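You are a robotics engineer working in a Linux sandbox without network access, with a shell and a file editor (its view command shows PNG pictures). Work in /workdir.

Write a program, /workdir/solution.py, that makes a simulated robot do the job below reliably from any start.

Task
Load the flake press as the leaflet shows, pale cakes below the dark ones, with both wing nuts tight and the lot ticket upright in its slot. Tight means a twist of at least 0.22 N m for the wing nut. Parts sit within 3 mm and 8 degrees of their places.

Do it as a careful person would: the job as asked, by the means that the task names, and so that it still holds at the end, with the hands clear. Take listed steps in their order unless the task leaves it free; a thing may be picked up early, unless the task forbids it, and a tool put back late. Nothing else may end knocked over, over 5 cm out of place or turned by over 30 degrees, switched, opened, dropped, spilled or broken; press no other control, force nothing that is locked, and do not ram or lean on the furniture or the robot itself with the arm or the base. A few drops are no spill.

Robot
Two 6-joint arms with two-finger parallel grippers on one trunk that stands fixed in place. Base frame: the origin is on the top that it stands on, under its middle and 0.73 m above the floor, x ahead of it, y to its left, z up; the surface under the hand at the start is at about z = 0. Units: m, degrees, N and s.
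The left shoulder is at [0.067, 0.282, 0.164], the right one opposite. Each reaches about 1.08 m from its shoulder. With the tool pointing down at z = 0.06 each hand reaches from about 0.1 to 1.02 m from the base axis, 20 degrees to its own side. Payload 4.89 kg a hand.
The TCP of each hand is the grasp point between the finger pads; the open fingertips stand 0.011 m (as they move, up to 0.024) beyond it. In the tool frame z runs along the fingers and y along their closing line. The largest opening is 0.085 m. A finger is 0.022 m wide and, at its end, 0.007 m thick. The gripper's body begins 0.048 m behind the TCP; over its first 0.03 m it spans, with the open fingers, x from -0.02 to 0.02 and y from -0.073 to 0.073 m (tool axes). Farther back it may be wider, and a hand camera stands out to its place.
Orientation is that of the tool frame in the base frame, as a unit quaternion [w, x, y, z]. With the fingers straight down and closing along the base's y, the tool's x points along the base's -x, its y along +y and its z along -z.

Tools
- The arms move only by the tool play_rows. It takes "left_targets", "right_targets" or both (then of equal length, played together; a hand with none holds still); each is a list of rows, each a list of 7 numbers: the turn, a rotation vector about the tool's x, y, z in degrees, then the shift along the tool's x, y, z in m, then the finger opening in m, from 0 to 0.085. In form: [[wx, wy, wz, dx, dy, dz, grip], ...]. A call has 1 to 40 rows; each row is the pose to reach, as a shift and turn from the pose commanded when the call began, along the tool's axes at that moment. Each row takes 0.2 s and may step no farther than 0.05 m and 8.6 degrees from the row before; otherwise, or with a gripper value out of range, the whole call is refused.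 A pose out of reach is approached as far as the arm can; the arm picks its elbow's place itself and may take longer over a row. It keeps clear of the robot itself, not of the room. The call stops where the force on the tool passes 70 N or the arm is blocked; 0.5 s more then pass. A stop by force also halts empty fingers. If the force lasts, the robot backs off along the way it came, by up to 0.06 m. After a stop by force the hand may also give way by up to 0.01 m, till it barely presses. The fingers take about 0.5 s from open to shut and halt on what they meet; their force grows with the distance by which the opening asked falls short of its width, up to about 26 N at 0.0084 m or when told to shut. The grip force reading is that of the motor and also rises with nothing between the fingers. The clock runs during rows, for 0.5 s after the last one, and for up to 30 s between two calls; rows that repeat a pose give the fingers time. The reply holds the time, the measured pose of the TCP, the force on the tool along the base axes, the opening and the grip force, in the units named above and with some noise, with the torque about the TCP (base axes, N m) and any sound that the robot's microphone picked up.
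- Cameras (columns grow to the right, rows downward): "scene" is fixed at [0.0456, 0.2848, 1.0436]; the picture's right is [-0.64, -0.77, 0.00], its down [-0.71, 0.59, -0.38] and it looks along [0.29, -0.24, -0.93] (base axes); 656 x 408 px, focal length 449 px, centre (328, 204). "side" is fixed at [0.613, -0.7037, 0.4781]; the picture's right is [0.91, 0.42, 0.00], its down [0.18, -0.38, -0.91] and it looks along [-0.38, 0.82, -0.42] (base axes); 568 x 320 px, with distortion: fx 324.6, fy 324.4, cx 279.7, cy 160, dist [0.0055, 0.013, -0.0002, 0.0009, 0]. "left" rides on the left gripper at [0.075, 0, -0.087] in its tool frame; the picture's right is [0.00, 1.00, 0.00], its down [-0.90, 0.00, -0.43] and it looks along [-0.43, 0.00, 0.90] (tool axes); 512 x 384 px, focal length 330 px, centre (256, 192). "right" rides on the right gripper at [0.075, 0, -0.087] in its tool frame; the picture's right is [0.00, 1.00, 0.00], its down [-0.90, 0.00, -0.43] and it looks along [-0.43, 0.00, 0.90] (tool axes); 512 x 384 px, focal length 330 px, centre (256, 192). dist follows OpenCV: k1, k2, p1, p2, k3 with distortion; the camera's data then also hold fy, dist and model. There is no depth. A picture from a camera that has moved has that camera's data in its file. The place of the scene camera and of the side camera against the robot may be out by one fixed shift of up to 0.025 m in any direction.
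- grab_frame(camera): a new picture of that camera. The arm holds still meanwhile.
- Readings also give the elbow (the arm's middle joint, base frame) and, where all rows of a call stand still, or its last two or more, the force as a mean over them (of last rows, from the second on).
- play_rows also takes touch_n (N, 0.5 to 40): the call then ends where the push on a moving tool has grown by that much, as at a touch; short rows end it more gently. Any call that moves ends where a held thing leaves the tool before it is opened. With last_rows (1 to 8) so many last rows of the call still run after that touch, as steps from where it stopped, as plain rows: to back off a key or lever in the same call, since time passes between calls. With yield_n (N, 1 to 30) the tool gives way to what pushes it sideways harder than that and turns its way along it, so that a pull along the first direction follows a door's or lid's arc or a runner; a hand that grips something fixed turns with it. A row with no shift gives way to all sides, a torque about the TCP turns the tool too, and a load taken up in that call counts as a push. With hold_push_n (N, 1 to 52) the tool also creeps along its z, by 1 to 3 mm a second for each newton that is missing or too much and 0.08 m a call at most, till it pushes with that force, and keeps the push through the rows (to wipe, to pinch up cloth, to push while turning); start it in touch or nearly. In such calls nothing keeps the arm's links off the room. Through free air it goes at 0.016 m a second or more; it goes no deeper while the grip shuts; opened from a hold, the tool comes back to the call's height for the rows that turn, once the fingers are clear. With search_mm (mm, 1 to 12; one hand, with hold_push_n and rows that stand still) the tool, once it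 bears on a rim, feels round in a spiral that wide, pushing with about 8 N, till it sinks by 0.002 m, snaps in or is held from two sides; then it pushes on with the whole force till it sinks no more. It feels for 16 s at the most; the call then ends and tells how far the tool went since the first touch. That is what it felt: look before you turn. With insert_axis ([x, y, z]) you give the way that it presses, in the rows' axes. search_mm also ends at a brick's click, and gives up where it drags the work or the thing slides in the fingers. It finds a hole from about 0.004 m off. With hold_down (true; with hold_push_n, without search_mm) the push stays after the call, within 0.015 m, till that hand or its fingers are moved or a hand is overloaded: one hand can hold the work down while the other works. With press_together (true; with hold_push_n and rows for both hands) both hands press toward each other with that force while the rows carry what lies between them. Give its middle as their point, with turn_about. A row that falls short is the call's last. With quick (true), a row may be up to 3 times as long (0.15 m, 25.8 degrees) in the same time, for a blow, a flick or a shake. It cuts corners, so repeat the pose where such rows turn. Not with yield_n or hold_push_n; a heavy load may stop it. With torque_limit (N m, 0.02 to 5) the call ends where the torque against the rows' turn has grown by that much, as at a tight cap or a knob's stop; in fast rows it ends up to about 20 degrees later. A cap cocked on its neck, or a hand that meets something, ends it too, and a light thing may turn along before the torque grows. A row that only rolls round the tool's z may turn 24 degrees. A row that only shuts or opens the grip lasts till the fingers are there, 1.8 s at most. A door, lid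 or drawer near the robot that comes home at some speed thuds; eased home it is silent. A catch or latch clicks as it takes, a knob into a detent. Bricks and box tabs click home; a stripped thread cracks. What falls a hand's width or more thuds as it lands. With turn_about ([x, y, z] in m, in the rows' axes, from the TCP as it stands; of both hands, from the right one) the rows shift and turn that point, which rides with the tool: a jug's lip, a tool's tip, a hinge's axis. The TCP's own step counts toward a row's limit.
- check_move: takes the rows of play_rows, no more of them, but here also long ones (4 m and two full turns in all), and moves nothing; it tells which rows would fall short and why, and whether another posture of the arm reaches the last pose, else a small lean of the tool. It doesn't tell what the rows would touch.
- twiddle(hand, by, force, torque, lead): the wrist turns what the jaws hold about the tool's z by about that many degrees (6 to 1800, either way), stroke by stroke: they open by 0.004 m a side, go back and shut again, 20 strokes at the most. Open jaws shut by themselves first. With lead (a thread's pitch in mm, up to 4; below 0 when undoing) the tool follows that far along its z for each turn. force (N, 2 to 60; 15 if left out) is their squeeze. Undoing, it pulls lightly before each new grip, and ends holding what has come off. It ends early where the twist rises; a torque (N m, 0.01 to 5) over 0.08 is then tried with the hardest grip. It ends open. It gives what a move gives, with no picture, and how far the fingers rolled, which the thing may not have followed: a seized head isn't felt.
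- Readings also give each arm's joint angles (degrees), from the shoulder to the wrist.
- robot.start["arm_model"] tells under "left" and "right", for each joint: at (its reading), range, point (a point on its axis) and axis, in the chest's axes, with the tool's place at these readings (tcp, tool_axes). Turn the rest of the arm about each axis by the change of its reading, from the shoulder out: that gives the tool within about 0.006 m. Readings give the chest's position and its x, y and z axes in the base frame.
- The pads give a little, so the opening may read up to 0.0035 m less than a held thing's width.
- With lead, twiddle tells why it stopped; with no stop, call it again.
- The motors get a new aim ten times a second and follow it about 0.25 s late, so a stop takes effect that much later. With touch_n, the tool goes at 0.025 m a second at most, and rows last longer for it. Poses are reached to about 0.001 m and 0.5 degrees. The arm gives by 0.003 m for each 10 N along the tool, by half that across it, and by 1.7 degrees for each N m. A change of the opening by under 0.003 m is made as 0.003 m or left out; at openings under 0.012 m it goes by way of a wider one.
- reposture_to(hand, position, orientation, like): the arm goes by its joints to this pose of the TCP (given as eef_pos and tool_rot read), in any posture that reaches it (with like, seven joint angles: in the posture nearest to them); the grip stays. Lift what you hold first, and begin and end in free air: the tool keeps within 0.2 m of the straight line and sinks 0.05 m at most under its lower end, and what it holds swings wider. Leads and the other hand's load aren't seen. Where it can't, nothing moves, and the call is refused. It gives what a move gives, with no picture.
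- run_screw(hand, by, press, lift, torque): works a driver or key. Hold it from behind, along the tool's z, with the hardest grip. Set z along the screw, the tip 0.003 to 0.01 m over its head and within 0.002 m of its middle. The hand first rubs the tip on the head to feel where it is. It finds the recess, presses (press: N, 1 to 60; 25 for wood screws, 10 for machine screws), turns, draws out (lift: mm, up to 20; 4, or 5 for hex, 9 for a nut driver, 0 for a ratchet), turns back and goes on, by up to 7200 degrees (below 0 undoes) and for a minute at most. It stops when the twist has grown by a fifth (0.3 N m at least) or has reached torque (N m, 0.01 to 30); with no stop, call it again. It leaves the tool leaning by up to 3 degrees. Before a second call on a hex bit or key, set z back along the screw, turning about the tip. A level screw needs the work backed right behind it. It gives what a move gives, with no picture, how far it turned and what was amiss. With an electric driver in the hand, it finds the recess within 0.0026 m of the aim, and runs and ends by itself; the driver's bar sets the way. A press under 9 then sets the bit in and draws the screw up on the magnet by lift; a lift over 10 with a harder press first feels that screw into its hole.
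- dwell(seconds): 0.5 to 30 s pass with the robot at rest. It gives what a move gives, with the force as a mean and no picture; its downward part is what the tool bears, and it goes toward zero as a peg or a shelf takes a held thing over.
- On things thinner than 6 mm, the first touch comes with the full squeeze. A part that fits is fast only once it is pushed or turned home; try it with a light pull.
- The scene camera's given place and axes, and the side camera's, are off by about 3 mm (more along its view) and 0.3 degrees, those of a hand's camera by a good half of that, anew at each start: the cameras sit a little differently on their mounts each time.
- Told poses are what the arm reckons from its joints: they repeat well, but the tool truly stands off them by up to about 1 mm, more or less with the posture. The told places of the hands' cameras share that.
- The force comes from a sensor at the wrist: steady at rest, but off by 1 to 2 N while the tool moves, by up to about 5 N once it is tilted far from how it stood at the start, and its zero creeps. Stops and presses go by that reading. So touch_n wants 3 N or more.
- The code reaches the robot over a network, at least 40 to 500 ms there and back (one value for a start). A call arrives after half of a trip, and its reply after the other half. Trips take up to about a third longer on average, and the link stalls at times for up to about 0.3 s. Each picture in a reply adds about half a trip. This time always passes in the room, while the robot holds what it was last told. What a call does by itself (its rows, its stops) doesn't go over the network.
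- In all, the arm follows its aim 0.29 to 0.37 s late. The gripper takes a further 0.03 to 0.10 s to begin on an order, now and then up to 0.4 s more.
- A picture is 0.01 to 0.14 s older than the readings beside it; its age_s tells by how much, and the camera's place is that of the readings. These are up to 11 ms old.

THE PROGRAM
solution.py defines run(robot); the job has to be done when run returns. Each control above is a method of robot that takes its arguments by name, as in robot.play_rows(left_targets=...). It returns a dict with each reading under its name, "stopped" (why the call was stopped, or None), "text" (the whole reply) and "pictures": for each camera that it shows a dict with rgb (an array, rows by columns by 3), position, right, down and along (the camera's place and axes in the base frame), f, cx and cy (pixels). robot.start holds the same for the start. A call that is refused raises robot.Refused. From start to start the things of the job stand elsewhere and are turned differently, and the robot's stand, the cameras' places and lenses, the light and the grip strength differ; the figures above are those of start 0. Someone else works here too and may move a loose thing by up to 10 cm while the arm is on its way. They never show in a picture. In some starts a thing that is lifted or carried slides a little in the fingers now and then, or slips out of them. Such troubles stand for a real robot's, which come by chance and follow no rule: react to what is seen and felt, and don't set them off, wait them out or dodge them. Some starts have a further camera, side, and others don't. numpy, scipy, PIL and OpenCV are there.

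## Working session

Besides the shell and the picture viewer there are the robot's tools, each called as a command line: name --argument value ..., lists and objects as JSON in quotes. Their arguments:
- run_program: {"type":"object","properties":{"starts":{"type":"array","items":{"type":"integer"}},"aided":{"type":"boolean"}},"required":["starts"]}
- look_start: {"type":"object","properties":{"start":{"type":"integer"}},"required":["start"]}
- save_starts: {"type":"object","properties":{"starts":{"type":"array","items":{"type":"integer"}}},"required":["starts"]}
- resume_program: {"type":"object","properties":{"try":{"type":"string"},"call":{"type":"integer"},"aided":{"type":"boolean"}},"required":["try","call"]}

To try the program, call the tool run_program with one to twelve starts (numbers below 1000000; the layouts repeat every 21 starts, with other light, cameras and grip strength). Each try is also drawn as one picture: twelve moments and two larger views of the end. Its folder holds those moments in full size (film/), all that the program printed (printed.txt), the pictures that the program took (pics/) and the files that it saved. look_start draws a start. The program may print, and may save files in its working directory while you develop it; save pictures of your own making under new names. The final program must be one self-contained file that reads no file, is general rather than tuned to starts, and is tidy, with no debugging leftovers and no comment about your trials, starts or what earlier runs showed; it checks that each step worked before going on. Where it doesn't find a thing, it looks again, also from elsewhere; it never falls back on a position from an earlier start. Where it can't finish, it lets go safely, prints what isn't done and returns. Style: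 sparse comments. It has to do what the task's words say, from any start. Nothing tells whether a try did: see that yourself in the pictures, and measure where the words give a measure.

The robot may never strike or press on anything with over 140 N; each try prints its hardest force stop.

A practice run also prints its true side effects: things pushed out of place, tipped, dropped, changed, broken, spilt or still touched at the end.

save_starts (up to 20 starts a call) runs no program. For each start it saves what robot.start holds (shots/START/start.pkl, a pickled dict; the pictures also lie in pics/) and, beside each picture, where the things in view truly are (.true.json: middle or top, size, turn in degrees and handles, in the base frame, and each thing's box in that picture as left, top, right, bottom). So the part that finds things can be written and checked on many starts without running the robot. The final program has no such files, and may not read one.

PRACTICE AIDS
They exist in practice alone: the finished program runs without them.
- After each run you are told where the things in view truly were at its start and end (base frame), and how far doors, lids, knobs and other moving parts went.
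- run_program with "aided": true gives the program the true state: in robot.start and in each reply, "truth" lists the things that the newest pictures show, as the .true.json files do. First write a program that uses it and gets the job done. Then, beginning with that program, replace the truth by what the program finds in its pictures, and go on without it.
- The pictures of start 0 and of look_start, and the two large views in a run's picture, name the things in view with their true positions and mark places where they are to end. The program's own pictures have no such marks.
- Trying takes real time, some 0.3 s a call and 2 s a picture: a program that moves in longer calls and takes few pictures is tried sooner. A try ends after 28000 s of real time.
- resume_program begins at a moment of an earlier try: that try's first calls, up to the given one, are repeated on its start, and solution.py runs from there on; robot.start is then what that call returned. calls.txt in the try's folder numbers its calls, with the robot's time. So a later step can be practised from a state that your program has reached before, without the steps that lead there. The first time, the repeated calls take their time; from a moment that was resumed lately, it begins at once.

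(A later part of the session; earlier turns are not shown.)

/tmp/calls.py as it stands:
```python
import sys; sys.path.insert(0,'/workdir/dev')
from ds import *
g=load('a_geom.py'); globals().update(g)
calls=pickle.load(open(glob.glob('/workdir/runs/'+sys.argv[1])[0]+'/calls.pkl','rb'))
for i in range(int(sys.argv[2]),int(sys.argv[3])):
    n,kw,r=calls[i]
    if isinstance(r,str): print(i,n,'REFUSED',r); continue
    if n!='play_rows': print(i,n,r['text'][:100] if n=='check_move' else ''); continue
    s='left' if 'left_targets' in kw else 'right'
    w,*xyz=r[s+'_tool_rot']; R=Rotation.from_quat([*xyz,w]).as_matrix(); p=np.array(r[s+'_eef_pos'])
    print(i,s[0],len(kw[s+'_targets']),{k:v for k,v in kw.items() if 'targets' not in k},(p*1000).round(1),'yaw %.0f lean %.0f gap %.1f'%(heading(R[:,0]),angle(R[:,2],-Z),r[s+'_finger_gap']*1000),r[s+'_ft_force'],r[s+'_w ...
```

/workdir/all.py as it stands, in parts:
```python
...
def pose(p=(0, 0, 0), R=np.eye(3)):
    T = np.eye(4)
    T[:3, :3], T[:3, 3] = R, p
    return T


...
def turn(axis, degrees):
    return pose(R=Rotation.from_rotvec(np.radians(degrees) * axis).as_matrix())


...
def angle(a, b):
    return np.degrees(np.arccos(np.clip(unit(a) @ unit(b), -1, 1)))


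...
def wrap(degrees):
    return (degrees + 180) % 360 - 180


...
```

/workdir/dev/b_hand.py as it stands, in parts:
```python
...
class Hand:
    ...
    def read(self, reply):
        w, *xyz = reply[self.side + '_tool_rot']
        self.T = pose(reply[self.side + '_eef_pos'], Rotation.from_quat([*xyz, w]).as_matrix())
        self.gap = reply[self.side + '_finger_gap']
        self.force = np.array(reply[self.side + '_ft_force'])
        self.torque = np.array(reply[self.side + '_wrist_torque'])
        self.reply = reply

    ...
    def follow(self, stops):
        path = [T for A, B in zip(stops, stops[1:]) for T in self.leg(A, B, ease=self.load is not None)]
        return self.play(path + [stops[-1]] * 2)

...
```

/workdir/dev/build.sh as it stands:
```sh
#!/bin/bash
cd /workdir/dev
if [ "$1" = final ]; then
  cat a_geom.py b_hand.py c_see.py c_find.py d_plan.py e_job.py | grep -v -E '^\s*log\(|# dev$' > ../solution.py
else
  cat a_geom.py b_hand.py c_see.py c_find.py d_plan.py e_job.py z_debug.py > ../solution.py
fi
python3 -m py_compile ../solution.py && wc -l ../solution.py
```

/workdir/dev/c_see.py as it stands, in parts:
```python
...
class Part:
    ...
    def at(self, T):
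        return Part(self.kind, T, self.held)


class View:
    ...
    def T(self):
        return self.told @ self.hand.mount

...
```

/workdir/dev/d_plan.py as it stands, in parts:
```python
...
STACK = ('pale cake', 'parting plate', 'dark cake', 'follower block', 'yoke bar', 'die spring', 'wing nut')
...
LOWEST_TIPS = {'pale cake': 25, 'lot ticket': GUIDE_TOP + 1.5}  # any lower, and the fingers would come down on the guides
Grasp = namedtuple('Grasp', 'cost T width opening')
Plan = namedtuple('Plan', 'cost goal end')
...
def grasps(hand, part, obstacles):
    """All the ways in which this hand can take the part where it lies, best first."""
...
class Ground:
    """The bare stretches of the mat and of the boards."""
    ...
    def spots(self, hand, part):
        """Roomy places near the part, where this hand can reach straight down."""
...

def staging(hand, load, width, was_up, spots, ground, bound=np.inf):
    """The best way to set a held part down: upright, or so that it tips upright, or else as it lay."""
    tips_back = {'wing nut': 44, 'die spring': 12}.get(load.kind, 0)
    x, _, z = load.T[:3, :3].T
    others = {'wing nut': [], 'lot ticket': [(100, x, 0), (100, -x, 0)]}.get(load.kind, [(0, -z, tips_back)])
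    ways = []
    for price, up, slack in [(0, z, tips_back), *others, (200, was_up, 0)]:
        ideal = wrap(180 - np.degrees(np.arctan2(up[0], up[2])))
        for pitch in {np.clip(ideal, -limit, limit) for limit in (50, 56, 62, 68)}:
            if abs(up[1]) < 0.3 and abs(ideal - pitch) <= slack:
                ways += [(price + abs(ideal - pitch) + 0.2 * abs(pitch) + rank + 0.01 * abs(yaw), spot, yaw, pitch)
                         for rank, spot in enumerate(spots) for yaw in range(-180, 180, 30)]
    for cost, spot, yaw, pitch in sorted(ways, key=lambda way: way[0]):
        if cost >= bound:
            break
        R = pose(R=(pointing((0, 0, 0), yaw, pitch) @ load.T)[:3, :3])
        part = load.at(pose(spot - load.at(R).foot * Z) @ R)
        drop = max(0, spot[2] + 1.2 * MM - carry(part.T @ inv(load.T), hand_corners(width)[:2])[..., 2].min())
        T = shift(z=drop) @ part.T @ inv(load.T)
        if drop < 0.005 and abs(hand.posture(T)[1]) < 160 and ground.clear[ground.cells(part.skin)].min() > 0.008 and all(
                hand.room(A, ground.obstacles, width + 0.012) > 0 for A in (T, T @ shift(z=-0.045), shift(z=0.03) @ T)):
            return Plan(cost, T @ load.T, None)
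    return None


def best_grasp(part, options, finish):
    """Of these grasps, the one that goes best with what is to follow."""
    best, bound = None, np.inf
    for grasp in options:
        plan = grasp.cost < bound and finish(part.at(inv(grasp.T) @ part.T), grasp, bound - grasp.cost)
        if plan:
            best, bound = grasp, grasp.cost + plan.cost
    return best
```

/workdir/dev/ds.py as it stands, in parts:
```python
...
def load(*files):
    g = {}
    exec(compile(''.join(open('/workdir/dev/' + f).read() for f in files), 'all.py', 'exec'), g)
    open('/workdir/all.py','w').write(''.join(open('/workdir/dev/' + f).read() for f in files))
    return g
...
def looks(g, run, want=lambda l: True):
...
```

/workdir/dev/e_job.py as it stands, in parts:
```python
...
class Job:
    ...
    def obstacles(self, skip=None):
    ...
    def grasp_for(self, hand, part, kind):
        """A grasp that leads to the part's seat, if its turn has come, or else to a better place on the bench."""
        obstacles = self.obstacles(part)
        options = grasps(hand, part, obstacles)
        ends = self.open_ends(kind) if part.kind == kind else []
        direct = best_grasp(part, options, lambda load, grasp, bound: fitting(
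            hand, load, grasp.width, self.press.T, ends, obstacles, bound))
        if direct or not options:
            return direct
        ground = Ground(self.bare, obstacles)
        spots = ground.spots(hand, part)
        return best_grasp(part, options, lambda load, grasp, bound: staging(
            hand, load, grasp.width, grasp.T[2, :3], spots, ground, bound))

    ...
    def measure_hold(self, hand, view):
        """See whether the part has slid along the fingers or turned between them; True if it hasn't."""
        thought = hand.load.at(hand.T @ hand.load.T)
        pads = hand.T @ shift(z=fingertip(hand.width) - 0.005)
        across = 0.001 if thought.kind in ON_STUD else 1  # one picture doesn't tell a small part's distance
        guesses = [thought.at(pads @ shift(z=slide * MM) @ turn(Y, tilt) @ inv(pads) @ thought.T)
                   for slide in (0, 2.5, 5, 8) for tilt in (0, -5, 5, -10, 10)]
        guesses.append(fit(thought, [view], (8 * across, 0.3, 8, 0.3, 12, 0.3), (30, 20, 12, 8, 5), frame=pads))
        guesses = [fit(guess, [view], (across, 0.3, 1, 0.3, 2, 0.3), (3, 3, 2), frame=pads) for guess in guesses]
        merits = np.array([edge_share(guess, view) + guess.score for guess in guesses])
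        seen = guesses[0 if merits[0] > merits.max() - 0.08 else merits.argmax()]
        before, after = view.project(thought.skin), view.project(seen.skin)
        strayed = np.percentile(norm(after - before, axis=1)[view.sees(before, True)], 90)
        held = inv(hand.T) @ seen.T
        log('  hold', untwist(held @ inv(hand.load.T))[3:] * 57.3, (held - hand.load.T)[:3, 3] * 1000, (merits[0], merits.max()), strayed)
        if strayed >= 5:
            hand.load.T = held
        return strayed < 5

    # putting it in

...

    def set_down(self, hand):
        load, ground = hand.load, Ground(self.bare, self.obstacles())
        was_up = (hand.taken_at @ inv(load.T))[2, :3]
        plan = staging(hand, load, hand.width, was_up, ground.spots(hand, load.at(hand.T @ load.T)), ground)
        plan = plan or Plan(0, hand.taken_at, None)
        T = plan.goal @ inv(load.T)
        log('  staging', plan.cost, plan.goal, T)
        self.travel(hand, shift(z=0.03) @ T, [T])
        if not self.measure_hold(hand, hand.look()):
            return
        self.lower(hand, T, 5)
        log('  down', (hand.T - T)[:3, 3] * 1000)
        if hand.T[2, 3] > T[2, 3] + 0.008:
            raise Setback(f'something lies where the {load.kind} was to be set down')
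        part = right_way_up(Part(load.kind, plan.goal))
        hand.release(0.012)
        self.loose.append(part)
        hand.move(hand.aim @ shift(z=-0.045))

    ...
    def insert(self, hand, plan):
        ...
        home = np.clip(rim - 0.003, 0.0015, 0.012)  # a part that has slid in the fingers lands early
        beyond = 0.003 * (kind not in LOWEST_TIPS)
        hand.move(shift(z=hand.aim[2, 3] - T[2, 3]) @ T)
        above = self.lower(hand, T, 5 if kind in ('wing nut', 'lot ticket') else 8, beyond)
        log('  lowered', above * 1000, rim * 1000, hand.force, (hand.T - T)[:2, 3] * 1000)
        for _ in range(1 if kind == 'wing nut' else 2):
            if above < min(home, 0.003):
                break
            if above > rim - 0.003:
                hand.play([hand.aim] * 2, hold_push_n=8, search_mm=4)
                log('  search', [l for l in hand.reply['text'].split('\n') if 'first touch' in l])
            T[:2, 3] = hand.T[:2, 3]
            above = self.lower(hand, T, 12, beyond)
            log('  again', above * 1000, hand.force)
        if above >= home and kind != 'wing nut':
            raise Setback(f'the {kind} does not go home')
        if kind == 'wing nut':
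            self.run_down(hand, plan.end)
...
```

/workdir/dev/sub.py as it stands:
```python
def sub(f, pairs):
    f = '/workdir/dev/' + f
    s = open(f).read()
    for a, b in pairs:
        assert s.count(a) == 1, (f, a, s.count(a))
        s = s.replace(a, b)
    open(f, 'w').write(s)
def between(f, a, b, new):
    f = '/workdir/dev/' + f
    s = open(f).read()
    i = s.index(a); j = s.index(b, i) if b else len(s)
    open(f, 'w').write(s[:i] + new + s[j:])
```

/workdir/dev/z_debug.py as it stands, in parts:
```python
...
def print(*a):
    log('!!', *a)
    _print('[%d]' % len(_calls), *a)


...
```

```bash
cd /workdir; /tmp/lg 024_start118 195 400 170 | grep -v "press check" | head -70
```

```text
[197]   lowered 0.3005 24 [-1.0, 0.8, 0.9] [-0.2, -0.2]
[200]   seated? dark cake 1 [-0.2, -0.5, -0.3] 6.575 0.3526
[200] == dark cake None
[209]   inspect 3 <[313.8, 215.2, 19.0] yaw 95.0 tilt 0.0> 0.7199
[209]   grasp 0.1977 <[313.8, 215.2, 34.1] yaw -175.0 tilt 180.0> 0.05
[212]   pre-grasp [0.2, 0.2, -0.0] 0.01847 0.648
[214]   gripped 0.0501 32.5 [-0.1, 0.5, 0.7]
[215] == dark cake dark cake
[218]   TRUE hold dark leaf cake [-1.2, -0.1, 0.1] tilt 1
[218]   hold [-0.0, 0.6, -0.0] [-1.7, -0.4, 1.3] (1.383 1.397) 3.246
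[221]   lowered -0.1001 24 [-0.7, 0.2, 0.5] [0.0, -0.1]
[224]   seated? dark cake -1 [-0.2, -0.0, 0.5] 0.5692 0.4539
[224] == follower block None
[233]   inspect 3 <[395.9, 215.5, 25.0] yaw 90.0 tilt 0.0> 0.8289
[233]   grasp 0.1146 <[395.9, 215.5, 39.1] yaw 180.0 tilt 180.0> 0.05
[236]   pre-grasp [-0.0, -0.1, -0.0] 0.1044 0.7202
[238]   gripped 0.0501 32.5 [-0.2, 0.2, -0.1]
[239] == follower block follower block
[242]   TRUE hold follower block [-1.3, -0.3, -0.2] tilt 0
[242]   hold [-0.1, 0.3, 0.0] [-1.2, -0.2, 0.8] (1.192 1.232) 2.322
[245]   lowered 0.09951 8.002 [-0.6, 0.3, 1.0] [-0.1, 0.1]
[248]   seated? follower block 1 [0.0, -0.4, -0.9] 0.4982 0.5442
[248] == follower block None
[248] !! Setback: no follower block is in sight.
[272] press right 3 <[328.3, -10.9, 0.0] yaw -18.7 tilt 0.0> 0.7345 [-0.8, 1.1, 0.5, -0.2, 0.0, 0.0]
[272]   seated? follower block -1 [2.7, 0.4, -0.8] 9.521 0.08565
[272] survey ((follower block <[395.5, 301.0, 25.0] yaw 90.2 tilt 0.0> 0.8186) (yoke bar <[403.2, -253.4, 17.0] yaw 85.7 tilt 0.0> 0.8076) (die spring <[332.0, 131.7, 24.
[272] == follower block None
[283] press left 3 <[328.8, -11.1, 0.0] yaw -19.0 tilt 0.0> 0.767 [0.9, 0.3, 0.5, -0.2, 0.1, 0.0]
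[292]   inspect 3 <[395.6, 300.4, 25.0] yaw 90.0 tilt 0.0> 0.8412
[292]   grasp 0.02348 <[395.6, 300.4, 39.1] yaw -180.0 tilt 180.0> 0.05
[295]   pre-grasp [0.2, -0.2, -0.0] 0.01266 0.7102
[297]   gripped 0.0501 33.1 [-0.0, -0.2, 0.1]
[298] == follower block follower block
[301]   TRUE hold follower block [-1.3, -0.4, -0.4] tilt 0
[301]   hold [-0.1, 1.4, -0.1] [-1.0, -0.6, 0.6] (1.157 1.158) 3.518
[304]   lowered -0.1016 8.001 [-0.8, 0.1, -0.1] [0.2, -0.1]
[307]   seated? follower block -1 [0.5, -0.3, -0.4] 0.6825 0.5688
[307] == yoke bar None
[318] press right 3 <[328.5, -11.0, 0.0] yaw -18.8 tilt 0.0> 0.7603 [-0.8, 1.1, 0.5, -0.2, 0.0, 0.0]
[327]   inspect 3 <[402.6, -253.1, 17.0] yaw 85.7 tilt 0.0> 0.844
[327]   grasp 0.8322 <[401.3, -271.0, 36.9] yaw -94.3 tilt 180.0> 0.028
[330]   pre-grasp [-0.2, 0.6, 0.0] 0.05583 0.8414
[332]   gripped 0.0279 32.6 [0.0, 0.2, 0.2]
[333] == yoke bar yoke bar
[336]   TRUE hold yoke bar [1.0, -0.6, -0.4] tilt 0
[336]   hold [0.0, -0.2, -0.1] [1.2, 0.6, -0.3] (1.466 1.476) 4.453
[338]   lowered 24.6 48 [0.4, -0.4, -0.6] [0.1, -1.2]
[339]   again 24.5 [0.4, -0.4, -0.4]
[340]   again 24.5 [0.0, -0.4, -0.3]
[340] !! Setback: the yoke bar does not go home.
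[344]   TRUE hold yoke bar [1.0, 0.0, -0.9] tilt 26
[347]   TRUE hold yoke bar [0.3, 0.0, -0.1] tilt 26
[364] press left 3 <[328.6, -11.1, 0.0] yaw -19.0 tilt 0.0> 0.7772 [0.9, 0.3, 0.5, -0.2, 0.1, 0.0]
[364]   seated? yoke bar 0 [-0.3, 0.3, -0.9] 2.444 0.0001344
[364] survey ((die spring <[331.7, 131.6, 24.0] yaw -10.7 tilt 0.0> 0.7893) (die spring <[247.5, 158.6, 24.0] yaw -12.1 tilt 0.0> 0.781) (wing nut <[222.0, -202.8, 21.5] 
[364] == yoke bar yoke bar
[369]   TRUE hold yoke bar [0.9, -0.2, -0.1] tilt 0
[372]   TRUE hold yoke bar [1.1, -0.4, -0.1] tilt 0
[375]   TRUE hold yoke bar [0.9, -0.5, -0.1] tilt 0
[375] press right 3 <[328.5, -10.9, 0.0] yaw -18.7 tilt 0.0> 0.6474 [-0.8, 1.1, 0.5, -0.2, 0.0, 0.0]
[378]   TRUE hold yoke bar [0.7, 0.1, -0.2] tilt 0
[378]   hold [0.0, 0.1, -0.1] [1.2, 0.6, -0.3] (1.451 1.459) 4.393
[380]   lowered 13.7 48 [2.7, -0.2, -1.5] [1.1, -0.1]
[382]   again 2.801 [3.6, -0.8, -0.7]
[385]   seated? yoke bar 0 [0.7, 0.1, 0.3] 0.3772 0.8436
[385] == die spring None
[396] press left 3 <[328.6, -11.0, 0.0] yaw -19.0 tilt 0.0> 0.756 [0.9, 0.3, 0.5, -0.2, 0.1, 0.0]
```

```bash
cd /workdir; python3 /tmp/calls.py 024_start118 334 343 | cut -c1-260; python3 /tmp/calls.py 024_start118 378 384 | cut -c1-260; python3 - <<'E'
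import pickle
c=pickle.load(open('/workdir/runs/024_start118/calls.pkl','rb'))
for i in (335,336,337,338,339,340,377,379,380,381,382):
    for th in c[i][2].get('truth') or []:
        if 'yoke' in th['name'] or 'press bed' in th['name']: print(i, th['name'], th['centre'], th['yaw'], th['tilt'], th['foot_top_z'])
print(c[337][2]['text'][:900])
E
grep -h -A3 "== yoke bar yoke bar" runs/0{1,2}*/log.txt | grep -E "lowered|again" | head -30; for r in runs/0{1,2}*; do grep -A6 "== yoke bar yoke bar" $r/log.txt | grep -E "lowered|again" | sed "s|^|$r |"; done
```

```text
334 r 29 {} [311.2  -5.1 175.6] yaw 161 lean 0 gap 27.9 [-0.7, 0.2, -0.7] [-0.02, -0.09, 0.0] 
335 grab_frame 
336 r 3 {} [311.2  -5.1 175.7] yaw 161 lean 0 gap 27.9 [-0.5, -0.1, -0.8] [0.02, -0.06, 0.01] 
337 r 17 {'touch_n': 8} [311.8  -6.5 133.7] yaw 161 lean 0 gap 27.9 [0.4, -0.4, -0.6] [0.06, -0.13, -0.01] stopped in row 13 (right hand): the force on the tool changed by as much as was asked; the
338 r 7 {'touch_n': 12} [312.   -5.9 133.6] yaw 161 lean 0 gap 27.9 [0.4, -0.4, -0.4] [0.05, -0.07, 0.01] stopped in row 3 (right hand): the force on the tool changed by as much as was asked; the 
339 r 7 {'touch_n': 12} [312.   -6.1 133.6] yaw 161 lean 0 gap 27.9 [0.0, -0.4, -0.3] [0.06, -0.09, 0.0] stopped in row 3 (right hand): the force on the tool changed by as much as was asked; the 
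340 r 6 {} [311.7  -5.9 190.1] yaw 161 lean 0 gap 27.9 [-0.2, -0.2, -1.2] [0.04, -0.01, -0.01] 
341 check_move every row is in reach
342 r 16 {} [ 429.3 -341.   367.6] yaw 180 lean 26 gap 27.9 [0.5, 0.5, -1.5] [-0.06, 0.08, 0.02] 
378 r 3 {} [311.8  -5.9 174.9] yaw 161 lean 0 gap 27.9 [-0.7, -0.6, -1.0] [0.08, -0.08, 0.01] 
379 r 17 {'touch_n': 8} [312.8  -5.3 122.8] yaw 161 lean 1 gap 27.9 [2.7, -0.2, -1.5] [0.09, -0.3, 0.01] stopped in row 16 (right hand): the force on the tool changed by as much as was asked; the
380 r 4 {'touch_n': 12} [312.9  -5.7 113.2] yaw 161 lean 0 gap 27.9 [4.9, -1.8, 1.4] [-0.06, -0.26, 0.02] 
381 r 8 {'touch_n': 3} [312.9  -5.6 111.9] yaw 161 lean 0 gap 27.9 [3.6, -0.8, -0.7] [0.08, -0.06, 0.08] stopped in row 4 (right hand): the force on the tool changed by as much as was asked; the 
382 r 2 {} [312.9  -5.9 112.1] yaw 161 lean 0 gap 36.3 [-1.0, -0.1, 0.8] [0.02, -0.14, 0.01] 
383 r 7 {} [311.6  -5.6 185.2] yaw 161 lean 1 gap 36.3 [-0.7, -0.5, 1.0] [0.07, -0.11, 0.0] 
335 press bed [0.329, -0.012, 0.065] -19.0 0 [0.0, 0.131]
335 yoke bar [0.327, -0.011, 0.156] 161.0 0 [0.149, 0.162]
336 press bed [0.329, -0.012, 0.065] -19.0 0 [0.0, 0.131]
336 yoke bar [0.327, -0.011, 0.156] 161.0 0 [0.149, 0.162]
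337 press bed [0.329, -0.012, 0.065] -19.0 0 [0.0, 0.131]
337 yoke bar [0.328, -0.012, 0.114] 161.0 0 [0.108, 0.12]
338 press bed [0.329, -0.012, 0.065] -19.0 0 [0.0, 0.131]
338 yoke bar [0.328, -0.012, 0.114] 161.0 0 [0.108, 0.12]
339 press bed [0.329, -0.012, 0.065] -19.0 0 [0.0, 0.131]
339 yoke bar [0.328, -0.012, 0.114] 161.0 0 [0.108, 0.12]
340 press bed [0.329, -0.012, 0.065] -19.0 0 [0.0, 0.131]
340 yoke bar [0.328, -0.012, 0.17] 161.0 1 [0.163, 0.177]
377 press bed [0.329, -0.012, 0.065] -19.0 0 [0.0, 0.131]
377 yoke bar [0.328, -0.011, 0.155] 161.0 0 [0.149, 0.162]
379 press bed [0.329, -0.012, 0.065] -19.0 0 [0.0, 0.131]
379 yoke bar [0.329, -0.011, 0.105] 161.0 6 [0.089, 0.121]
380 press bed [0.329, -0.012, 0.065] -19.0 0 [0.0, 0.131]
380 yoke bar [0.329, -0.011, 0.095] 161.0 4 [0.081, 0.109]
381 press bed [0.329, -0.012, 0.065] -19.0 0 [0.0, 0.131]
381 yoke bar [0.329, -0.011, 0.094] 161.0 5 [0.08, 0.108]
382 press bed [0.329, -0.012, 0.065] -19.0 0 [0.0, 0.131]
382 yoke bar [0.33, -0.012, 0.089] 161.0 0 [0.083, 0.095]
t: 646.0
left_eef_pos: [0.4518, 0.4493, 0.3598]
left_tool_rot: [0.002, 0.003, 1.0, -0.001]
left_ft_force: [-1.4, -0.3, 0.2]
left_wrist_torque: [0.06, -0.17, 0.02]
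left_finger_gap: 0.0588
left_grip_force: 0.0
left_joint angles: [-24.3, -16.7, 0.0, 102.3, 85.7, 89.9, -24.7]
left_elbow: [-0.0491, 0.363, 0.5709]
right_eef_pos: [0.3118, -0.0065, 0.1337]
right_tool_rot: [0.002, 0.161, 0.987, 0.001]
right_ft_force: [0.4, -0.4, -0.6]
right_wrist_torque: [0.06, -0.13, -0.01]
right_finger_gap: 0.0279
right_grip_force: 32.7
right_joint angles: [42.7, 4.7, 0.0, 118.0, 123.0, 90.2, 61.3]
right_elbow: [0.0811, -0.391, 0.5881]
right joints allow a turn about the tool's z of: [110.0, -230.0]
chest position: [0.0001, 0.0002, 0.1638]
chest axes: [[1.0, 0.0, 0.0], [0.0, 1.0, 0.0], [0.0, 0.0, 1.0]]
stopped in row 13 (right hand): the force on the tool changed by as much as was asked; the commanded pose now 
runs/020_start106 [738]   lowered 0.459 48.06 [-0.6, -0.3, -0.6] [-0.0, -0.2]
runs/020_start108 [312]   lowered -0.4798 48.01 [-0.5, -0.2, 0.6] [0.1, -0.1]
runs/020_start110 [304]   lowered -0.2765 48.02 [-0.8, -0.5, -0.6] [-0.1, -0.6]
runs/020_start111 [309]   lowered 0.2299 48.01 [-0.9, 0.1, -1.5] [-0.6, -0.4]
runs/021_start111 [335]   lowered 0.1239 48.02 [0.0, 0.3, -1.7] [-0.4, 0.0]
runs/021_start112 [325]   lowered 13.37 48.01 [5.0, 1.9, -1.2] [0.8, 0.2]
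runs/021_start112 [327]   again 3.072 [4.8, 2.2, -1.5]
runs/021_start112 [329]   again 2.972 [0.9, 0.6, -0.2]
runs/021_start114 [384]   lowered -0.2812 48.01 [0.5, 0.4, -0.8] [-0.3, 0.1]
runs/024_start105 [328]   lowered 0.2948 48 [-0.6, 0.2, -1.3] [-0.1, 0.6]
runs/024_start109 [303]   lowered 24.75 48.02 [0.4, -0.4, -1.2] [0.1, 0.0]
runs/024_start109 [304]   again 24.55 [0.2, -0.3, -2.0]
runs/024_start109 [306]   again 3.646 [1.3, -0.1, -1.6]
runs/024_start113 [397]   lowered -0.02079 48.02 [-0.1, -0.3, 0.1] [-0.3, 0.3]
runs/024_start118 [338]   lowered 24.6 48 [0.4, -0.4, -0.6] [0.1, -1.2]
runs/024_start118 [339]   again 24.5 [0.4, -0.4, -0.4]
runs/024_start118 [340]   again 24.5 [0.0, -0.4, -0.3]grep: runs/01*/log.txt: No such file or directory
grep: runs/010_start22/log.txt: No such file or directory
grep: runs/010_start25/log.txt: No such file or directory
grep: runs/010_start26/log.txt: No such file or directory
grep: runs/010_start27/log.txt: No such file or directory
grep: runs/010_start28/log.txt: No such file or directory
grep: runs/010_start29/log.txt: No such file or directory
grep: runs/010_start30/log.txt: No such file or directory
grep: runs/010_start35/log.txt: No such file or directory
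grep: runs/011_start20/log.txt: No such file or directory
grep: runs/012_start20/log.txt: No such file or directory
grep: runs/013_start20/log.txt: No such file or directory
grep: runs/014_start20/log.txt: No such file or directory
grep: runs/015_start20/log.txt: No such file or directory
grep: runs/016_start20/log.txt: No such file or directory
grep: runs/017_start2/log.txt: No such file or directory
grep: runs/018_start2/log.txt: No such file or directory
grep: runs/018_start3/log.txt: No such file or directory
grep: runs/019_start3/log.txt: No such file or directory
```

```bash
cd /workdir; for r in runs/02[014]*; do grep -A4 "== yoke bar yoke bar" $r/log.txt | grep -E "TRUE|  hold|lowered" | head -3 | tr '\n' ' ' | sed "s|^|${r:5} |" | sed 's/  */ /g; s/\[[0-9]*\] //g'; echo; done; for r in runs/02[014]*; do grep -A4 "== die spring die spring" $r/log.txt | grep -E "TRUE|  hold|lowered" | paste - - - | sed "s|^|${r:5} |" | sed 's/  */ /g; s/\[[0-9]*\] //g' | cut -c1-210;  done
```

```text
020_start105 TRUE hold yoke bar [-1.3, -0.4, 0.0] tilt 0 hold [-0.0, 0.6, 0.0] [0.4, -0.6, 1.1] 0.774 3.631 TRUE hold yoke bar [-1.0, 0.1, 0.6] tilt 0 
020_start106 TRUE hold yoke bar [-0.6, 0.1, -0.5] tilt 0 hold [-0.0, -0.0, -0.2] [-0.9, -0.3, -0.1] 0.7535 3.754 TRUE hold yoke bar [0.2, 0.6, -0.3] tilt 0 
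020_start108 TRUE hold yoke bar [1.3, -0.1, 4.3] tilt 4 hold [0.0, 4.0, -0.0] [0.8, 0.5, 4.8] 0.7849 15.83 TRUE hold yoke bar [-0.2, -0.7, -0.6] tilt 0 

020_start110 TRUE hold yoke bar [0.3, 0.2, -0.1] tilt 0 hold [0.0, 0.3, -0.0] [0.1, 0.5, -0.3] 0.7382 1.807 lowered -0.2765 48.02 [-0.8, -0.5, -0.6] [-0.1, -0.6] 
020_start111 TRUE hold yoke bar [-0.1, 0.4, -0.3] tilt 0 hold [-0.0, 0.1, 0.0] [-0.5, -0.5, 0.2] 0.7128 2.31 lowered 0.2299 48.01 [-0.9, 0.1, -1.5] [-0.6, -0.4] 

021_start111 TRUE hold yoke bar [0.6, 0.5, 0.4] tilt 0 hold [-0.0, -0.3, -0.1] [-0.1, -0.6, 0.8] 0.6996 2.815 lowered 0.1239 48.02 [0.0, 0.3, -1.7] [-0.4, 0.0] 
021_start112 TRUE hold yoke bar [0.6, -0.4, -0.4] tilt 0 hold [0.0, 0.3, -0.1] [-0.4, 0.8, -0.6] 0.7518 3.093 lowered 13.37 48.01 [5.0, 1.9, -1.2] [0.8, 0.2] 
021_start114 TRUE hold yoke bar [0.3, 0.4, 0.2] tilt 0 hold [-0.0, 0.5, -0.1] [-0.4, -0.1, -0.4] 0.7742 2.172 lowered -0.2812 48.01 [0.5, 0.4, -0.8] [-0.3, 0.1] 
024_start105 TRUE hold yoke bar [-1.1, -0.7, -0.1] tilt 1 hold [-0.0, 0.1, -0.0] [0.5, -0.4, 0.5] (1.599 1.607) 2.586 lowered 0.2948 48 [-0.6, 0.2, -1.3] [-0.1, 0.6] 
024_start109 TRUE hold yoke bar [1.2, -0.4, 0.3] tilt 0 hold [0.0, 0.5, 0.2] [1.3, 0.3, 0.1] (1.494 1.494) 4.909 lowered 24.75 48.02 [0.4, -0.4, -1.2] [0.1, 0.0] 
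024_start113 TRUE hold yoke bar [-0.2, 0.3, 0.4] tilt 0 hold [0.0, 0.4, -0.0] [-0.7, 0.0, 0.2] (1.588 1.605) 2.594 lowered -0.02079 48.02 [-0.1, -0.3, 0.1] [-0.3, 0.3] 
024_start118 TRUE hold yoke bar [1.0, -0.6, -0.4] tilt 0 hold [0.0, -0.2, -0.1] [1.2, 0.6, -0.3] (1.466 1.476) 4.453 lowered 24.6 48 [0.4, -0.4, -0.6] [0.1, -1.2] 
020_start106 TRUE hold die spring [0.6, 0.6, -0.3] tilt 0	hold [-0.1, -0.3, -0.0] [0.7, 0.1, -1.1] 0.7497 0.5116	lowered -0.6634 35.94 [-1.1, -0.5, 1.5] [0.1, -0.4]
020_start106 TRUE hold die spring [0.2, 0.2, 0.0] tilt 0	hold [0.0, 0.4, -0.0] [0.6, 0.4, -1.5] 0.7913 2.034	lowered -0.7543 36.05 [0.1, -0.5, 1.3] [-0.3, -0.3]
020_start108 TRUE hold die spring [0.9, -0.3, 0.3] tilt 1	hold [0.0, -0.8, -0.0] [0.9, -0.0, -1.5] 0.7784 0.8296	lowered -0.3934 36.01 [0.0, 0.9, 0.8] [-0.4, -0.5]
020_start108 TRUE hold die spring [0.4, 0.1, 0.3] tilt 0	hold [0.1, -1.2, -0.0] [1.2, 0.6, -2.0] 0.7372 2.218	lowered -0.4082 35.99 [-0.4, 0.7, 1.1] [0.3, 0.1]
020_start110 TRUE hold die spring [0.7, -0.1, 0.0] tilt 0	hold [-0.0, -0.4, 0.0] [0.5, -0.1, -0.7] 0.7415 0.5446	lowered -0.72 35.98 [-0.4, 0.2, 1.4] [0.2, 0.0]
020_start110 TRUE hold die spring [-0.1, -0.0, -0.0] tilt 0	hold [-0.0, -1.1, -0.0] [1.0, 0.1, -1.6] 0.7665 1.003	lowered -0.481 36.02 [-0.2, -0.2, 1.0] [-0.2, -0.2]
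020_start111 TRUE hold die spring [-0.1, 0.0, -0.0] tilt 0	hold [-0.0, -0.3, -0.0] [0.8, 0.6, -1.4] 0.7699 2.099	lowered -0.3196 35.98 [-0.3, -0.2, 1.0] [-0.1, -0.6]
020_start111 TRUE hold die spring [-0.3, 0.1, 0.0] tilt 0	hold [0.1, -1.2, -0.0] [0.9, 0.4, -1.0] 0.7093 1.691	lowered -0.1869 36.01 [-0.7, 0.5, 1.3] [0.1, -0.9]
021_start111 TRUE hold die spring [-0.3, 0.1, 0.2] tilt 0	hold [0.0, 0.4, -0.0] [-0.0, 0.4, 0.2] 0.7507 1.323	lowered -0.2261 35.98 [-0.3, 0.1, 1.0] [0.0, -0.4]
021_start111 TRUE hold die spring [-0.1, 0.6, 0.2] tilt 0	hold [0.0, 0.3, -0.0] [-0.0, 0.4, -0.1] 0.67 1.304	lowered -0.3823 36.02 [-0.2, 0.1, 1.2] [0.3, -0.0]
021_start112 TRUE hold die spring [-0.5, -0.5, -0.4] tilt 0	hold [0.0, 1.1, -0.0] [-0.0, 0.3, -0.2] 0.7123 1.395	lowered -0.2957 36 [0.0, 0.4, 1.2] [-0.0, -0.4]
021_start112 TRUE hold die spring [0.0, -0.6, 0.3] tilt 10	hold [-0.0, -1.1, -0.0] [0.1, 0.4, 3.0] 0.6068 5.774	TRUE hold die spring [-0.3, -0.6, -2.7] tilt 10
021_start112 hold [-0.0, 0.6, -0.0] [0.0, 0.5, 0.0] 0.5877 1.452	TRUE hold die spring [-0.7, -0.1, 2.1] tilt 0	hold [-0.0, 0.4, 0.0] [-0.0, -0.0, 1.5] 0.7271 2.625
021_start112 lowered 1.391 35.99 [0.5, -0.1, 2.0] [0.1, -0.4]		
021_start114 TRUE hold die spring [-0.3, 0.4, 2.9] tilt 1	hold [0.1, 0.3, 0.0] [-0.0, 0.5, 2.1] 0.7786 4.156	lowered 1.996 35.99 [1.2, -0.3, 2.8] [-0.2, -0.2]
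021_start114 TRUE hold die spring [0.3, 0.3, -0.2] tilt 0	hold [-0.0, 1.2, -0.0] [-0.1, 0.3, -0.0] 0.7614 1.274	lowered -0.4985 36 [0.7, -0.6, 2.5] [0.3, 0.2]
024_start105 TRUE hold die spring [0.4, -0.2, -0.3] tilt 0	hold [-0.0, 0.5, -0.0] [-0.0, -0.2, -1.0] (1.478 1.489) 2.148	lowered -0.6099 35.99 [0.7, -0.3, 1.8] [0.3, 0.2]
024_start105 TRUE hold die spring [-0.2, -0.5, 0.1] tilt 1	hold [-0.1, 1.0, -0.0] [-0.0, -0.2, -0.7] (1.254 1.254) 1.964	lowered -0.6054 36 [-0.5, 0.0, 1.9] [0.2, -0.2]
024_start109 TRUE hold die spring [-1.2, -0.0, 0.5] tilt 0	hold [-0.0, 0.5, -0.0] [-0.0, -0.2, -0.7] (1.337 1.396) 1.62	lowered -0.4137 35.99 [0.2, -0.8, 2.0] [0.3, -0.3]
024_start109 TRUE hold die spring [-0.2, -0.6, -0.4] tilt 170	hold [0.0, -0.4, 0.0] [0.0, 0.3, 2.5] (1.464 1.534) 4.277	TRUE hold die spring [-1.1, 0.3, -0.9] tilt 179
024_start109 hold [-0.1, 2.3, 0.0] [-0.1, -0.4, -0.2] (1.25 1.284) 2.152	lowered -0.7865 36.02 [-0.3, -0.3, 2.4] [0.2, 0.1]	
024_start113 TRUE hold die spring [0.3, -0.6, 0.3] tilt 0	hold [0.0, 0.3, -0.0] [-0.0, 0.5, -0.2] (1.426 1.446) 1.6	lowered -0.5885 36.02 [0.7, -1.1, 1.3] [0.2, -0.0]
024_start113 TRUE hold die spring [-0.4, 0.3, -0.4] tilt 1	hold [0.0, 1.2, 0.0] [-0.0, 0.4, -0.3] (1.117 1.135) 1.758	lowered -0.4106 36 [0.6, -0.6, 1.5] [0.1, -0.2]
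024_start118 TRUE hold die spring [-0.4, -0.7, -0.4] tilt 0	hold [-0.0, 0.4, -0.0] [-0.0, -0.4, -0.5] (1.439 1.453) 1.673	lowered -0.3021 36 [-0.7, 0.2, 1.6] [0.1, -0.5]
024_start118 TRUE hold die spring [-0.9, -0.7, -0.1] tilt 0	hold [-0.0, 0.6, -0.0] [-0.0, -0.3, -0.2] (1.423 1.427) 1.176	lowered -0.399 36 [-1.0, 0.2, 1.3] [-0.2, -0.3]
```

```bash
cd /workdir/dev; cat ds.py; grep -h -E "staging|grasp" ../runs/024_start113/log.txt ../runs/021_start111/log.txt | grep -B1 staging | cut -c1-200
```

```text
import pickle, glob, os, types
import numpy as np
NAMES = {'pale leaf cake': 'pale cake', 'dark leaf cake': 'dark cake'}
def load(*files):
    g = {}
    exec(compile(''.join(open('/workdir/dev/' + f).read() for f in files), 'all.py', 'exec'), g)
    open('/workdir/all.py','w').write(''.join(open('/workdir/dev/' + f).read() for f in files))
    return g
def sets():
    for f in sorted(glob.glob('/workdir/runs/009_*/data.pkl') + glob.glob('/workdir/runs/010_*/data.pkl')):
        yield int(f.split('start')[1].split('/')[0]), *pickle.load(open(f, 'rb'))
class H:
    def __init__(s, side): s.side, s.mount, s.cast, s.load = side, np.eye(4), None, None
def mkview(g, hands, d):
    h = hands[d['side']]; h.T, h.gap = d['T'], d['gap']
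    v = g['View'](d['pic'], h); v.raw = d['pic']['rgb']; return v
def draw(g, view, parts, others=(), sc=3, crop=True, creases=True, pad=14):
    import cv2
    im = cv2.resize(view.raw[..., ::-1], None, fx=sc, fy=sc, interpolation=cv2.INTER_CUBIC); allp = []
    for p in parts:
        w, px, n, rim, L = g['contour'](p, view, [o for o in others if o is not p], creases); allp.append(px)
        for q, r in zip((px + 0.5) * sc - 0.5, rim): cv2.circle(im, tuple((q * 4).round().astype(int).tolist()), 4, (0, 0, 255) if r else (0, 255, 255), -1, cv2.LINE_AA, 2)
    allp = np.vstack(allp) if allp else []
    if crop and len(allp):
        a = ((allp.min(0) - pad) * sc).clip(0).astype(int); b = ((allp.max(0) + pad) * sc).astype(int); im = im[a[1]:b[1], a[0]:b[0]]
    return im
def sheet(ims, out='/tmp/m.png', width=1600):
    import cv2
    rows = [[]]; x = 0
    for im in ims:
        if x + im.shape[1] > width and rows[-1]: rows.append([]); x = 0
        rows[-1].append(im); x += im.shape[1]
    R = []
    for r in rows:
        h = max(i.shape[0] for i in r); r = np.hstack([np.pad(i, ((0, h - i.shape[0]), (0, 0), (0, 0))) for i in r]); R.append(np.pad(r, ((0, 0), (0, max(0, width - r.shape[1])), (0, 0)))[:, :width])
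    cv2.imwrite(out, np.vstack(R))
ALL = ('a_geom.py', 'b_hand.py', 'c_see.py', 'c_find.py', 'd_plan.py', 'e_job.py')
def looks(g, run, want=lambda l: True):
    import cv2
    d = glob.glob('/workdir/runs/' + run)[0]
    for l in pickle.load(open(d + '/looks.pkl', 'rb')):
        if not want(l): continue
        h = H(l['side']); h.T, h.gap, h.mount, h.cast = l['T'], l['gap'], l['mount'], l['cast']
        h.load = l['load'] and g['Part'](*l['load'], True)
        rgb = cv2.imdecode(l['pic']['rgb'], 1)
        v = g['View'](dict(l['pic'], rgb=rgb), h); v.raw = rgb
        if l['press'] is not None:
            l['P'] = g['Part']('press', l['press']); l['A'] = [g['Part'](k, l['press'] @ T) for (k, _), T in l['seated'].items()]
        l['L'] = [g['Part'](*p) for p in l['loose']]
        yield l, v
[48]   pre-grasp [0.4, 0.1, -0.0] 0.05312 0.5898
[51]   staging 4 <[479.0, 411.0, 8.0] yaw -0.0 tilt 0.0> <[485.6, 411.0, 26.4] yaw 180.0 tilt 160.0>
--
[94]   pre-grasp [0.0, 0.2, -0.0] 0.05572 0.5494
[97]   staging 5.4 <[254.0, 258.0, 19.0] yaw -0.0 tilt 0.0> <[264.0, 258.0, 38.4] yaw -180.0 tilt 153.0>
--
[258]   pre-grasp [0.2, 0.8, -0.0] 0.2693 0.4778
[261]   staging 4.9 <[308.0, 402.0, 19.0] yaw -180.0 tilt 0.0> <[308.0, 408.6, 36.8] yaw 90.0 tilt 160.0>
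--
[552]   pre-grasp [0.4, -0.2, 0.0] 0.621 0.7505
[555]   staging 200.6 <[299.0, -318.0, 7.6] yaw -150.0 tilt 122.8> <[296.9, -314.3, 23.8] yaw 120.0 tilt 180.0>
--
[574]   pre-grasp [-0.2, 0.1, -0.0] 0.9473 0.8364
[577]   staging 37.93 <[380.0, -165.0, 24.8] yaw -121.0 tilt 21.0> <[397.1, -174.9, 30.9] yaw 150.0 tilt 112.0>
--
[420]   pre-grasp [-0.4, 0.5, -0.0] 0.05436 0.83
[423]   staging 6.8 <[317.0, -471.0, 10.6] yaw 0.0 tilt 0.0> <[328.3, -471.0, 27.6] yaw -180.0 tilt 146.0>
--
[513]   pre-grasp [0.2, 0.2, -0.0] 0.6316 0.8332
[516]   staging 208.5 <[191.0, -120.0, 7.8] yaw -60.0 tilt 122.7> <[194.2, -118.2, 25.6] yaw -150.0 tilt 139.0>
--
[535]   pre-grasp [0.0, -0.1, -0.0] 0.3653 0.7252
[538]   staging 200 <[191.0, -120.0, 7.5] yaw -89.7 tilt 123.1> <[186.1, -120.0, 24.0] yaw 180.0 tilt 180.0>
--
[557]   pre-grasp [-0.0, -0.4, -0.0] 0.244 0.8646
[560]   staging 59.1 <[254.0, -237.0, 25.4] yaw -119.9 tilt 40.4> <[269.5, -245.9, 32.5] yaw 150.0 tilt 118.0>
```

```bash
cd /workdir/dev; cat > /tmp/t20.py <<'E'
import sys; sys.path.insert(0,'/workdir/dev')
import ds, pickle, numpy as np, time
g=ds.load(*ds.ALL); g['log']=lambda *a:None
globals().update({k:v for k,v in g.items() if not k.startswith('__')})
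def mkjob(run, call):
    start=pickle.load(open('/workdir/shots/0/start.pkl','rb'))
    class R: Refused=ValueError
    R.start=start
    job=Job(R)
    l=[l for l in pickle.load(open(f'/workdir/runs/{run}/looks.pkl','rb')) if l['call']>=call][0]
    job.press=Part('press',l['press']); job.seated=dict(l['seated']); job.stands=l['stands']; job.boards=l['boards']; job.leaflet=l['leaflet']; job.bare=l['bare']
    job.loose=[Part(*p) for p in l['loose']]
    return job,l
if __name__=='__main__':
    job,l=mkjob('024_start105',434)
    hand=job.hands[1]
    nut=[p for p in job.loose if p.kind=='wing nut' and not p.upright][0]
    print(nut.T.round(3))
    for yaw in range(0,360,30):
        part=nut.at(pose(nut.T[:3,3])@turn(Z,yaw)@pose(R=nut.T[:3,:3]))
        job.loose=[p for p in job.loose if p.upright]+[part]
        obs=job.obstacles(part)
        t=time.time(); opts=grasps(hand,part,obs)
        ground=Ground(job.bare,obs); spots=ground.spots(hand,part)
        out=[]
        for o in opts:
            load=part.at(inv(o.T)@part.T)
            p=staging(hand,load,o.width,o.T[2,:3],spots,ground,150)
            z=load.T[:3,2]
            out.append((round(o.cost),round(angle(o.T[:3,2],-Z)),round(wrap(180-np.degrees(np.arctan2(z[0],z[2])))),p and round(p.cost)))
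        print(yaw,len(opts),len(spots),[o for o in out if abs(o[2])<115][:12],round(time.time()-t,1))
E
python3 /tmp/t20.py
```

```text
[[ 0.001 -0.539 -0.842  0.308]
 [-1.     0.016 -0.011 -0.327]
 [ 0.019  0.842 -0.539  0.008]
 [ 0.     0.     0.     1.   ]]
0 11 8 [] 0.3
30 12 8 [] 0.3
60 14 8 [] 0.3
90 21 8 [(36, 27, -96, None), (36, 27, 96, 44), (45, 34, -89, 52), (46, 34, 89, 37), (54, 41, -82, 45), (55, 41, 82, 30), (63, 48, -75, 38), (64, 48, 75, 23)] 1.9
120 16 8 [(16, 12, -111, None), (17, 12, 111, 56), (26, 20, -103, None), (27, 20, 103, 48), (35, 27, -96, None), (37, 27, 96, 44), (44, 34, -89, 52), (46, 34, 89, 37), (54, 41, -82, 45), (55, 41, 82, 30), (63, 48, -75, 38), (64, 48, 75, 23)] 2.1
150 15 8 [(16, 12, -111, None), (17, 12, 111, 56), (26, 20, -103, None), (28, 20, 103, 48), (35, 27, -96, None), (37, 27, 96, 44), (44, 34, -89, 52), (46, 34, 89, 37), (53, 41, -82, 45), (55, 41, 82, 30), (63, 48, -75, 38)] 1.9
180 11 8 [(16, 12, -111, None), (17, 12, 111, 56), (26, 20, -103, None), (35, 27, -96, None), (44, 34, -89, 52), (53, 41, -82, 45), (63, 48, -75, 38)] 1.8
210 12 8 [(16, 12, -111, None), (17, 12, 111, 56), (26, 20, -103, None), (28, 20, 103, 48), (35, 27, -96, None), (37, 27, 96, 44), (55, 34, -89, 52), (57, 34, 89, 37)] 1.4
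240 14 8 [(16, 12, -111, None), (17, 12, 111, 56), (27, 20, -103, None), (27, 20, 103, 48), (36, 27, -96, None), (36, 27, 96, 44), (45, 34, -89, 52), (46, 34, 89, 37), (54, 41, -82, 45), (55, 41, 82, 30)] 1.8
270 23 8 [(16, 12, -111, None), (17, 12, 111, 56), (27, 20, -103, None), (27, 20, 103, 48), (36, 27, -96, None), (36, 27, 96, 44), (45, 34, -89, 52), (45, 34, 89, 37), (59, 41, -82, 45), (59, 41, 82, 30), (67, 48, -75, 38)] 2.3
300 16 8 [] 0.4
330 15 8 [] 0.4
```

```bash
cd /workdir/dev; python3 - <<'E'
from sub import *
sub('d_plan.py',[
("Grasp = namedtuple(", "AS_IT_LAY = 200  # the cost of setting a part down without standing it up\nGrasp = namedtuple("),
('''def staging(hand, load, width, was_up, spots, ground, bound=np.inf):
    """The best way to set a held part down: upright, or so that it tips upright, or else as it lay."""''',
'''def stagings(hand, load, width, was_up, spots, ground, bound=np.inf):
    """Ways to set a held part down, best first: upright, or so that it tips upright, or else as it lay."""'''),
("(200, was_up, 0)]", "(AS_IT_LAY, was_up, 0)]"),
('''            return Plan(cost, T @ load.T, None)
    return None
''','''            yield Plan(cost, T @ load.T, None)
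'''),
('''    """Of these grasps, the one that goes best with what is to follow."""''','''    """Of these grasps, the one that goes best with what is to follow, with the cost of both."""'''),
('''            best, bound = grasp, grasp.cost + plan.cost
''','''            bound = grasp.cost + plan.cost
            best = grasp._replace(cost=bound)
'''),
])
sub('e_job.py',[
('''        return best_grasp(part, options, lambda load, grasp, bound: staging(
            hand, load, grasp.width, grasp.T[2, :3], spots, ground, bound))''',
'''        return best_grasp(part, options, lambda load, grasp, bound: next(stagings(
            hand, load, grasp.width, grasp.T[2, :3], spots, ground, bound), None))'''),
('''    def set_down(self, hand):
        load, ground = hand.load, Ground(self.bare, self.obstacles())
        was_up = (hand.taken_at @ inv(load.T))[2, :3]
        plan = staging(hand, load, hand.width, was_up, ground.spots(hand, load.at(hand.T @ load.T)), ground)
        plan = plan or Plan(0, hand.taken_at, None)
''','''    def place_for(self, hand):
        """Where to set the load down: so that it stands, or else so that the next grasp can stand it up."""
        load, ground = hand.load, Ground(self.bare, self.obstacles())
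        was_up = (hand.taken_at @ inv(load.T))[2, :3]
        spots = ground.spots(hand, load.at(hand.T @ load.T))
        tried = []
        for plan in itertools.islice(stagings(hand, load, hand.width, was_up, spots, ground), 30):
            follow_up = plan if plan.cost < AS_IT_LAY else self.grasp_for(hand, Part(load.kind, plan.goal), load.kind)
            if follow_up and follow_up.cost < AS_IT_LAY:
                return plan
            tried.append(plan)
        return tried[0] if tried else Plan(0, hand.taken_at, None)

    def set_down(self, hand):
        load, plan = hand.load, self.place_for(hand)
'''),
('''        if strayed >= 5:
            hand.load.T = held
''','''        if strayed >= 5:
            hand.load.T = held
        elif thought.kind == 'yoke bar':
            hand.load.T[0, 3] = held[0, 3]
'''),
('''            if above > rim - 0.003:
                hand.play''','''            if above > rim - 0.003 or kind in STACK[4:] and above > home:  # a stud's thread ends in a step
                hand.play'''),
])
E
./build.sh; cat > /tmp/t21.py <<'E'
exec(open('/tmp/t20.py').read().split("if __name__")[0])
job,l=mkjob('024_start105',441)
hand=job.hands[1]
hand.load=Part(*l['load'],True); hand.T=l['T']; hand.width=0.04
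hand.taken_at=l['T']@l['load'][1]
t=time.time(); p=job.place_for(hand); print(p.cost,p.goal.round(3),time.time()-t)
E
python3 /tmp/t21.py
```

```text
1604 ../solution.py
200.9 [[-1.     0.023 -0.     0.308]
 [ 0.012  0.539  0.842 -0.327]
 [ 0.019  0.842 -0.539  0.008]
 [ 0.     0.     0.     1.   ]] 2.8409829139709473
```

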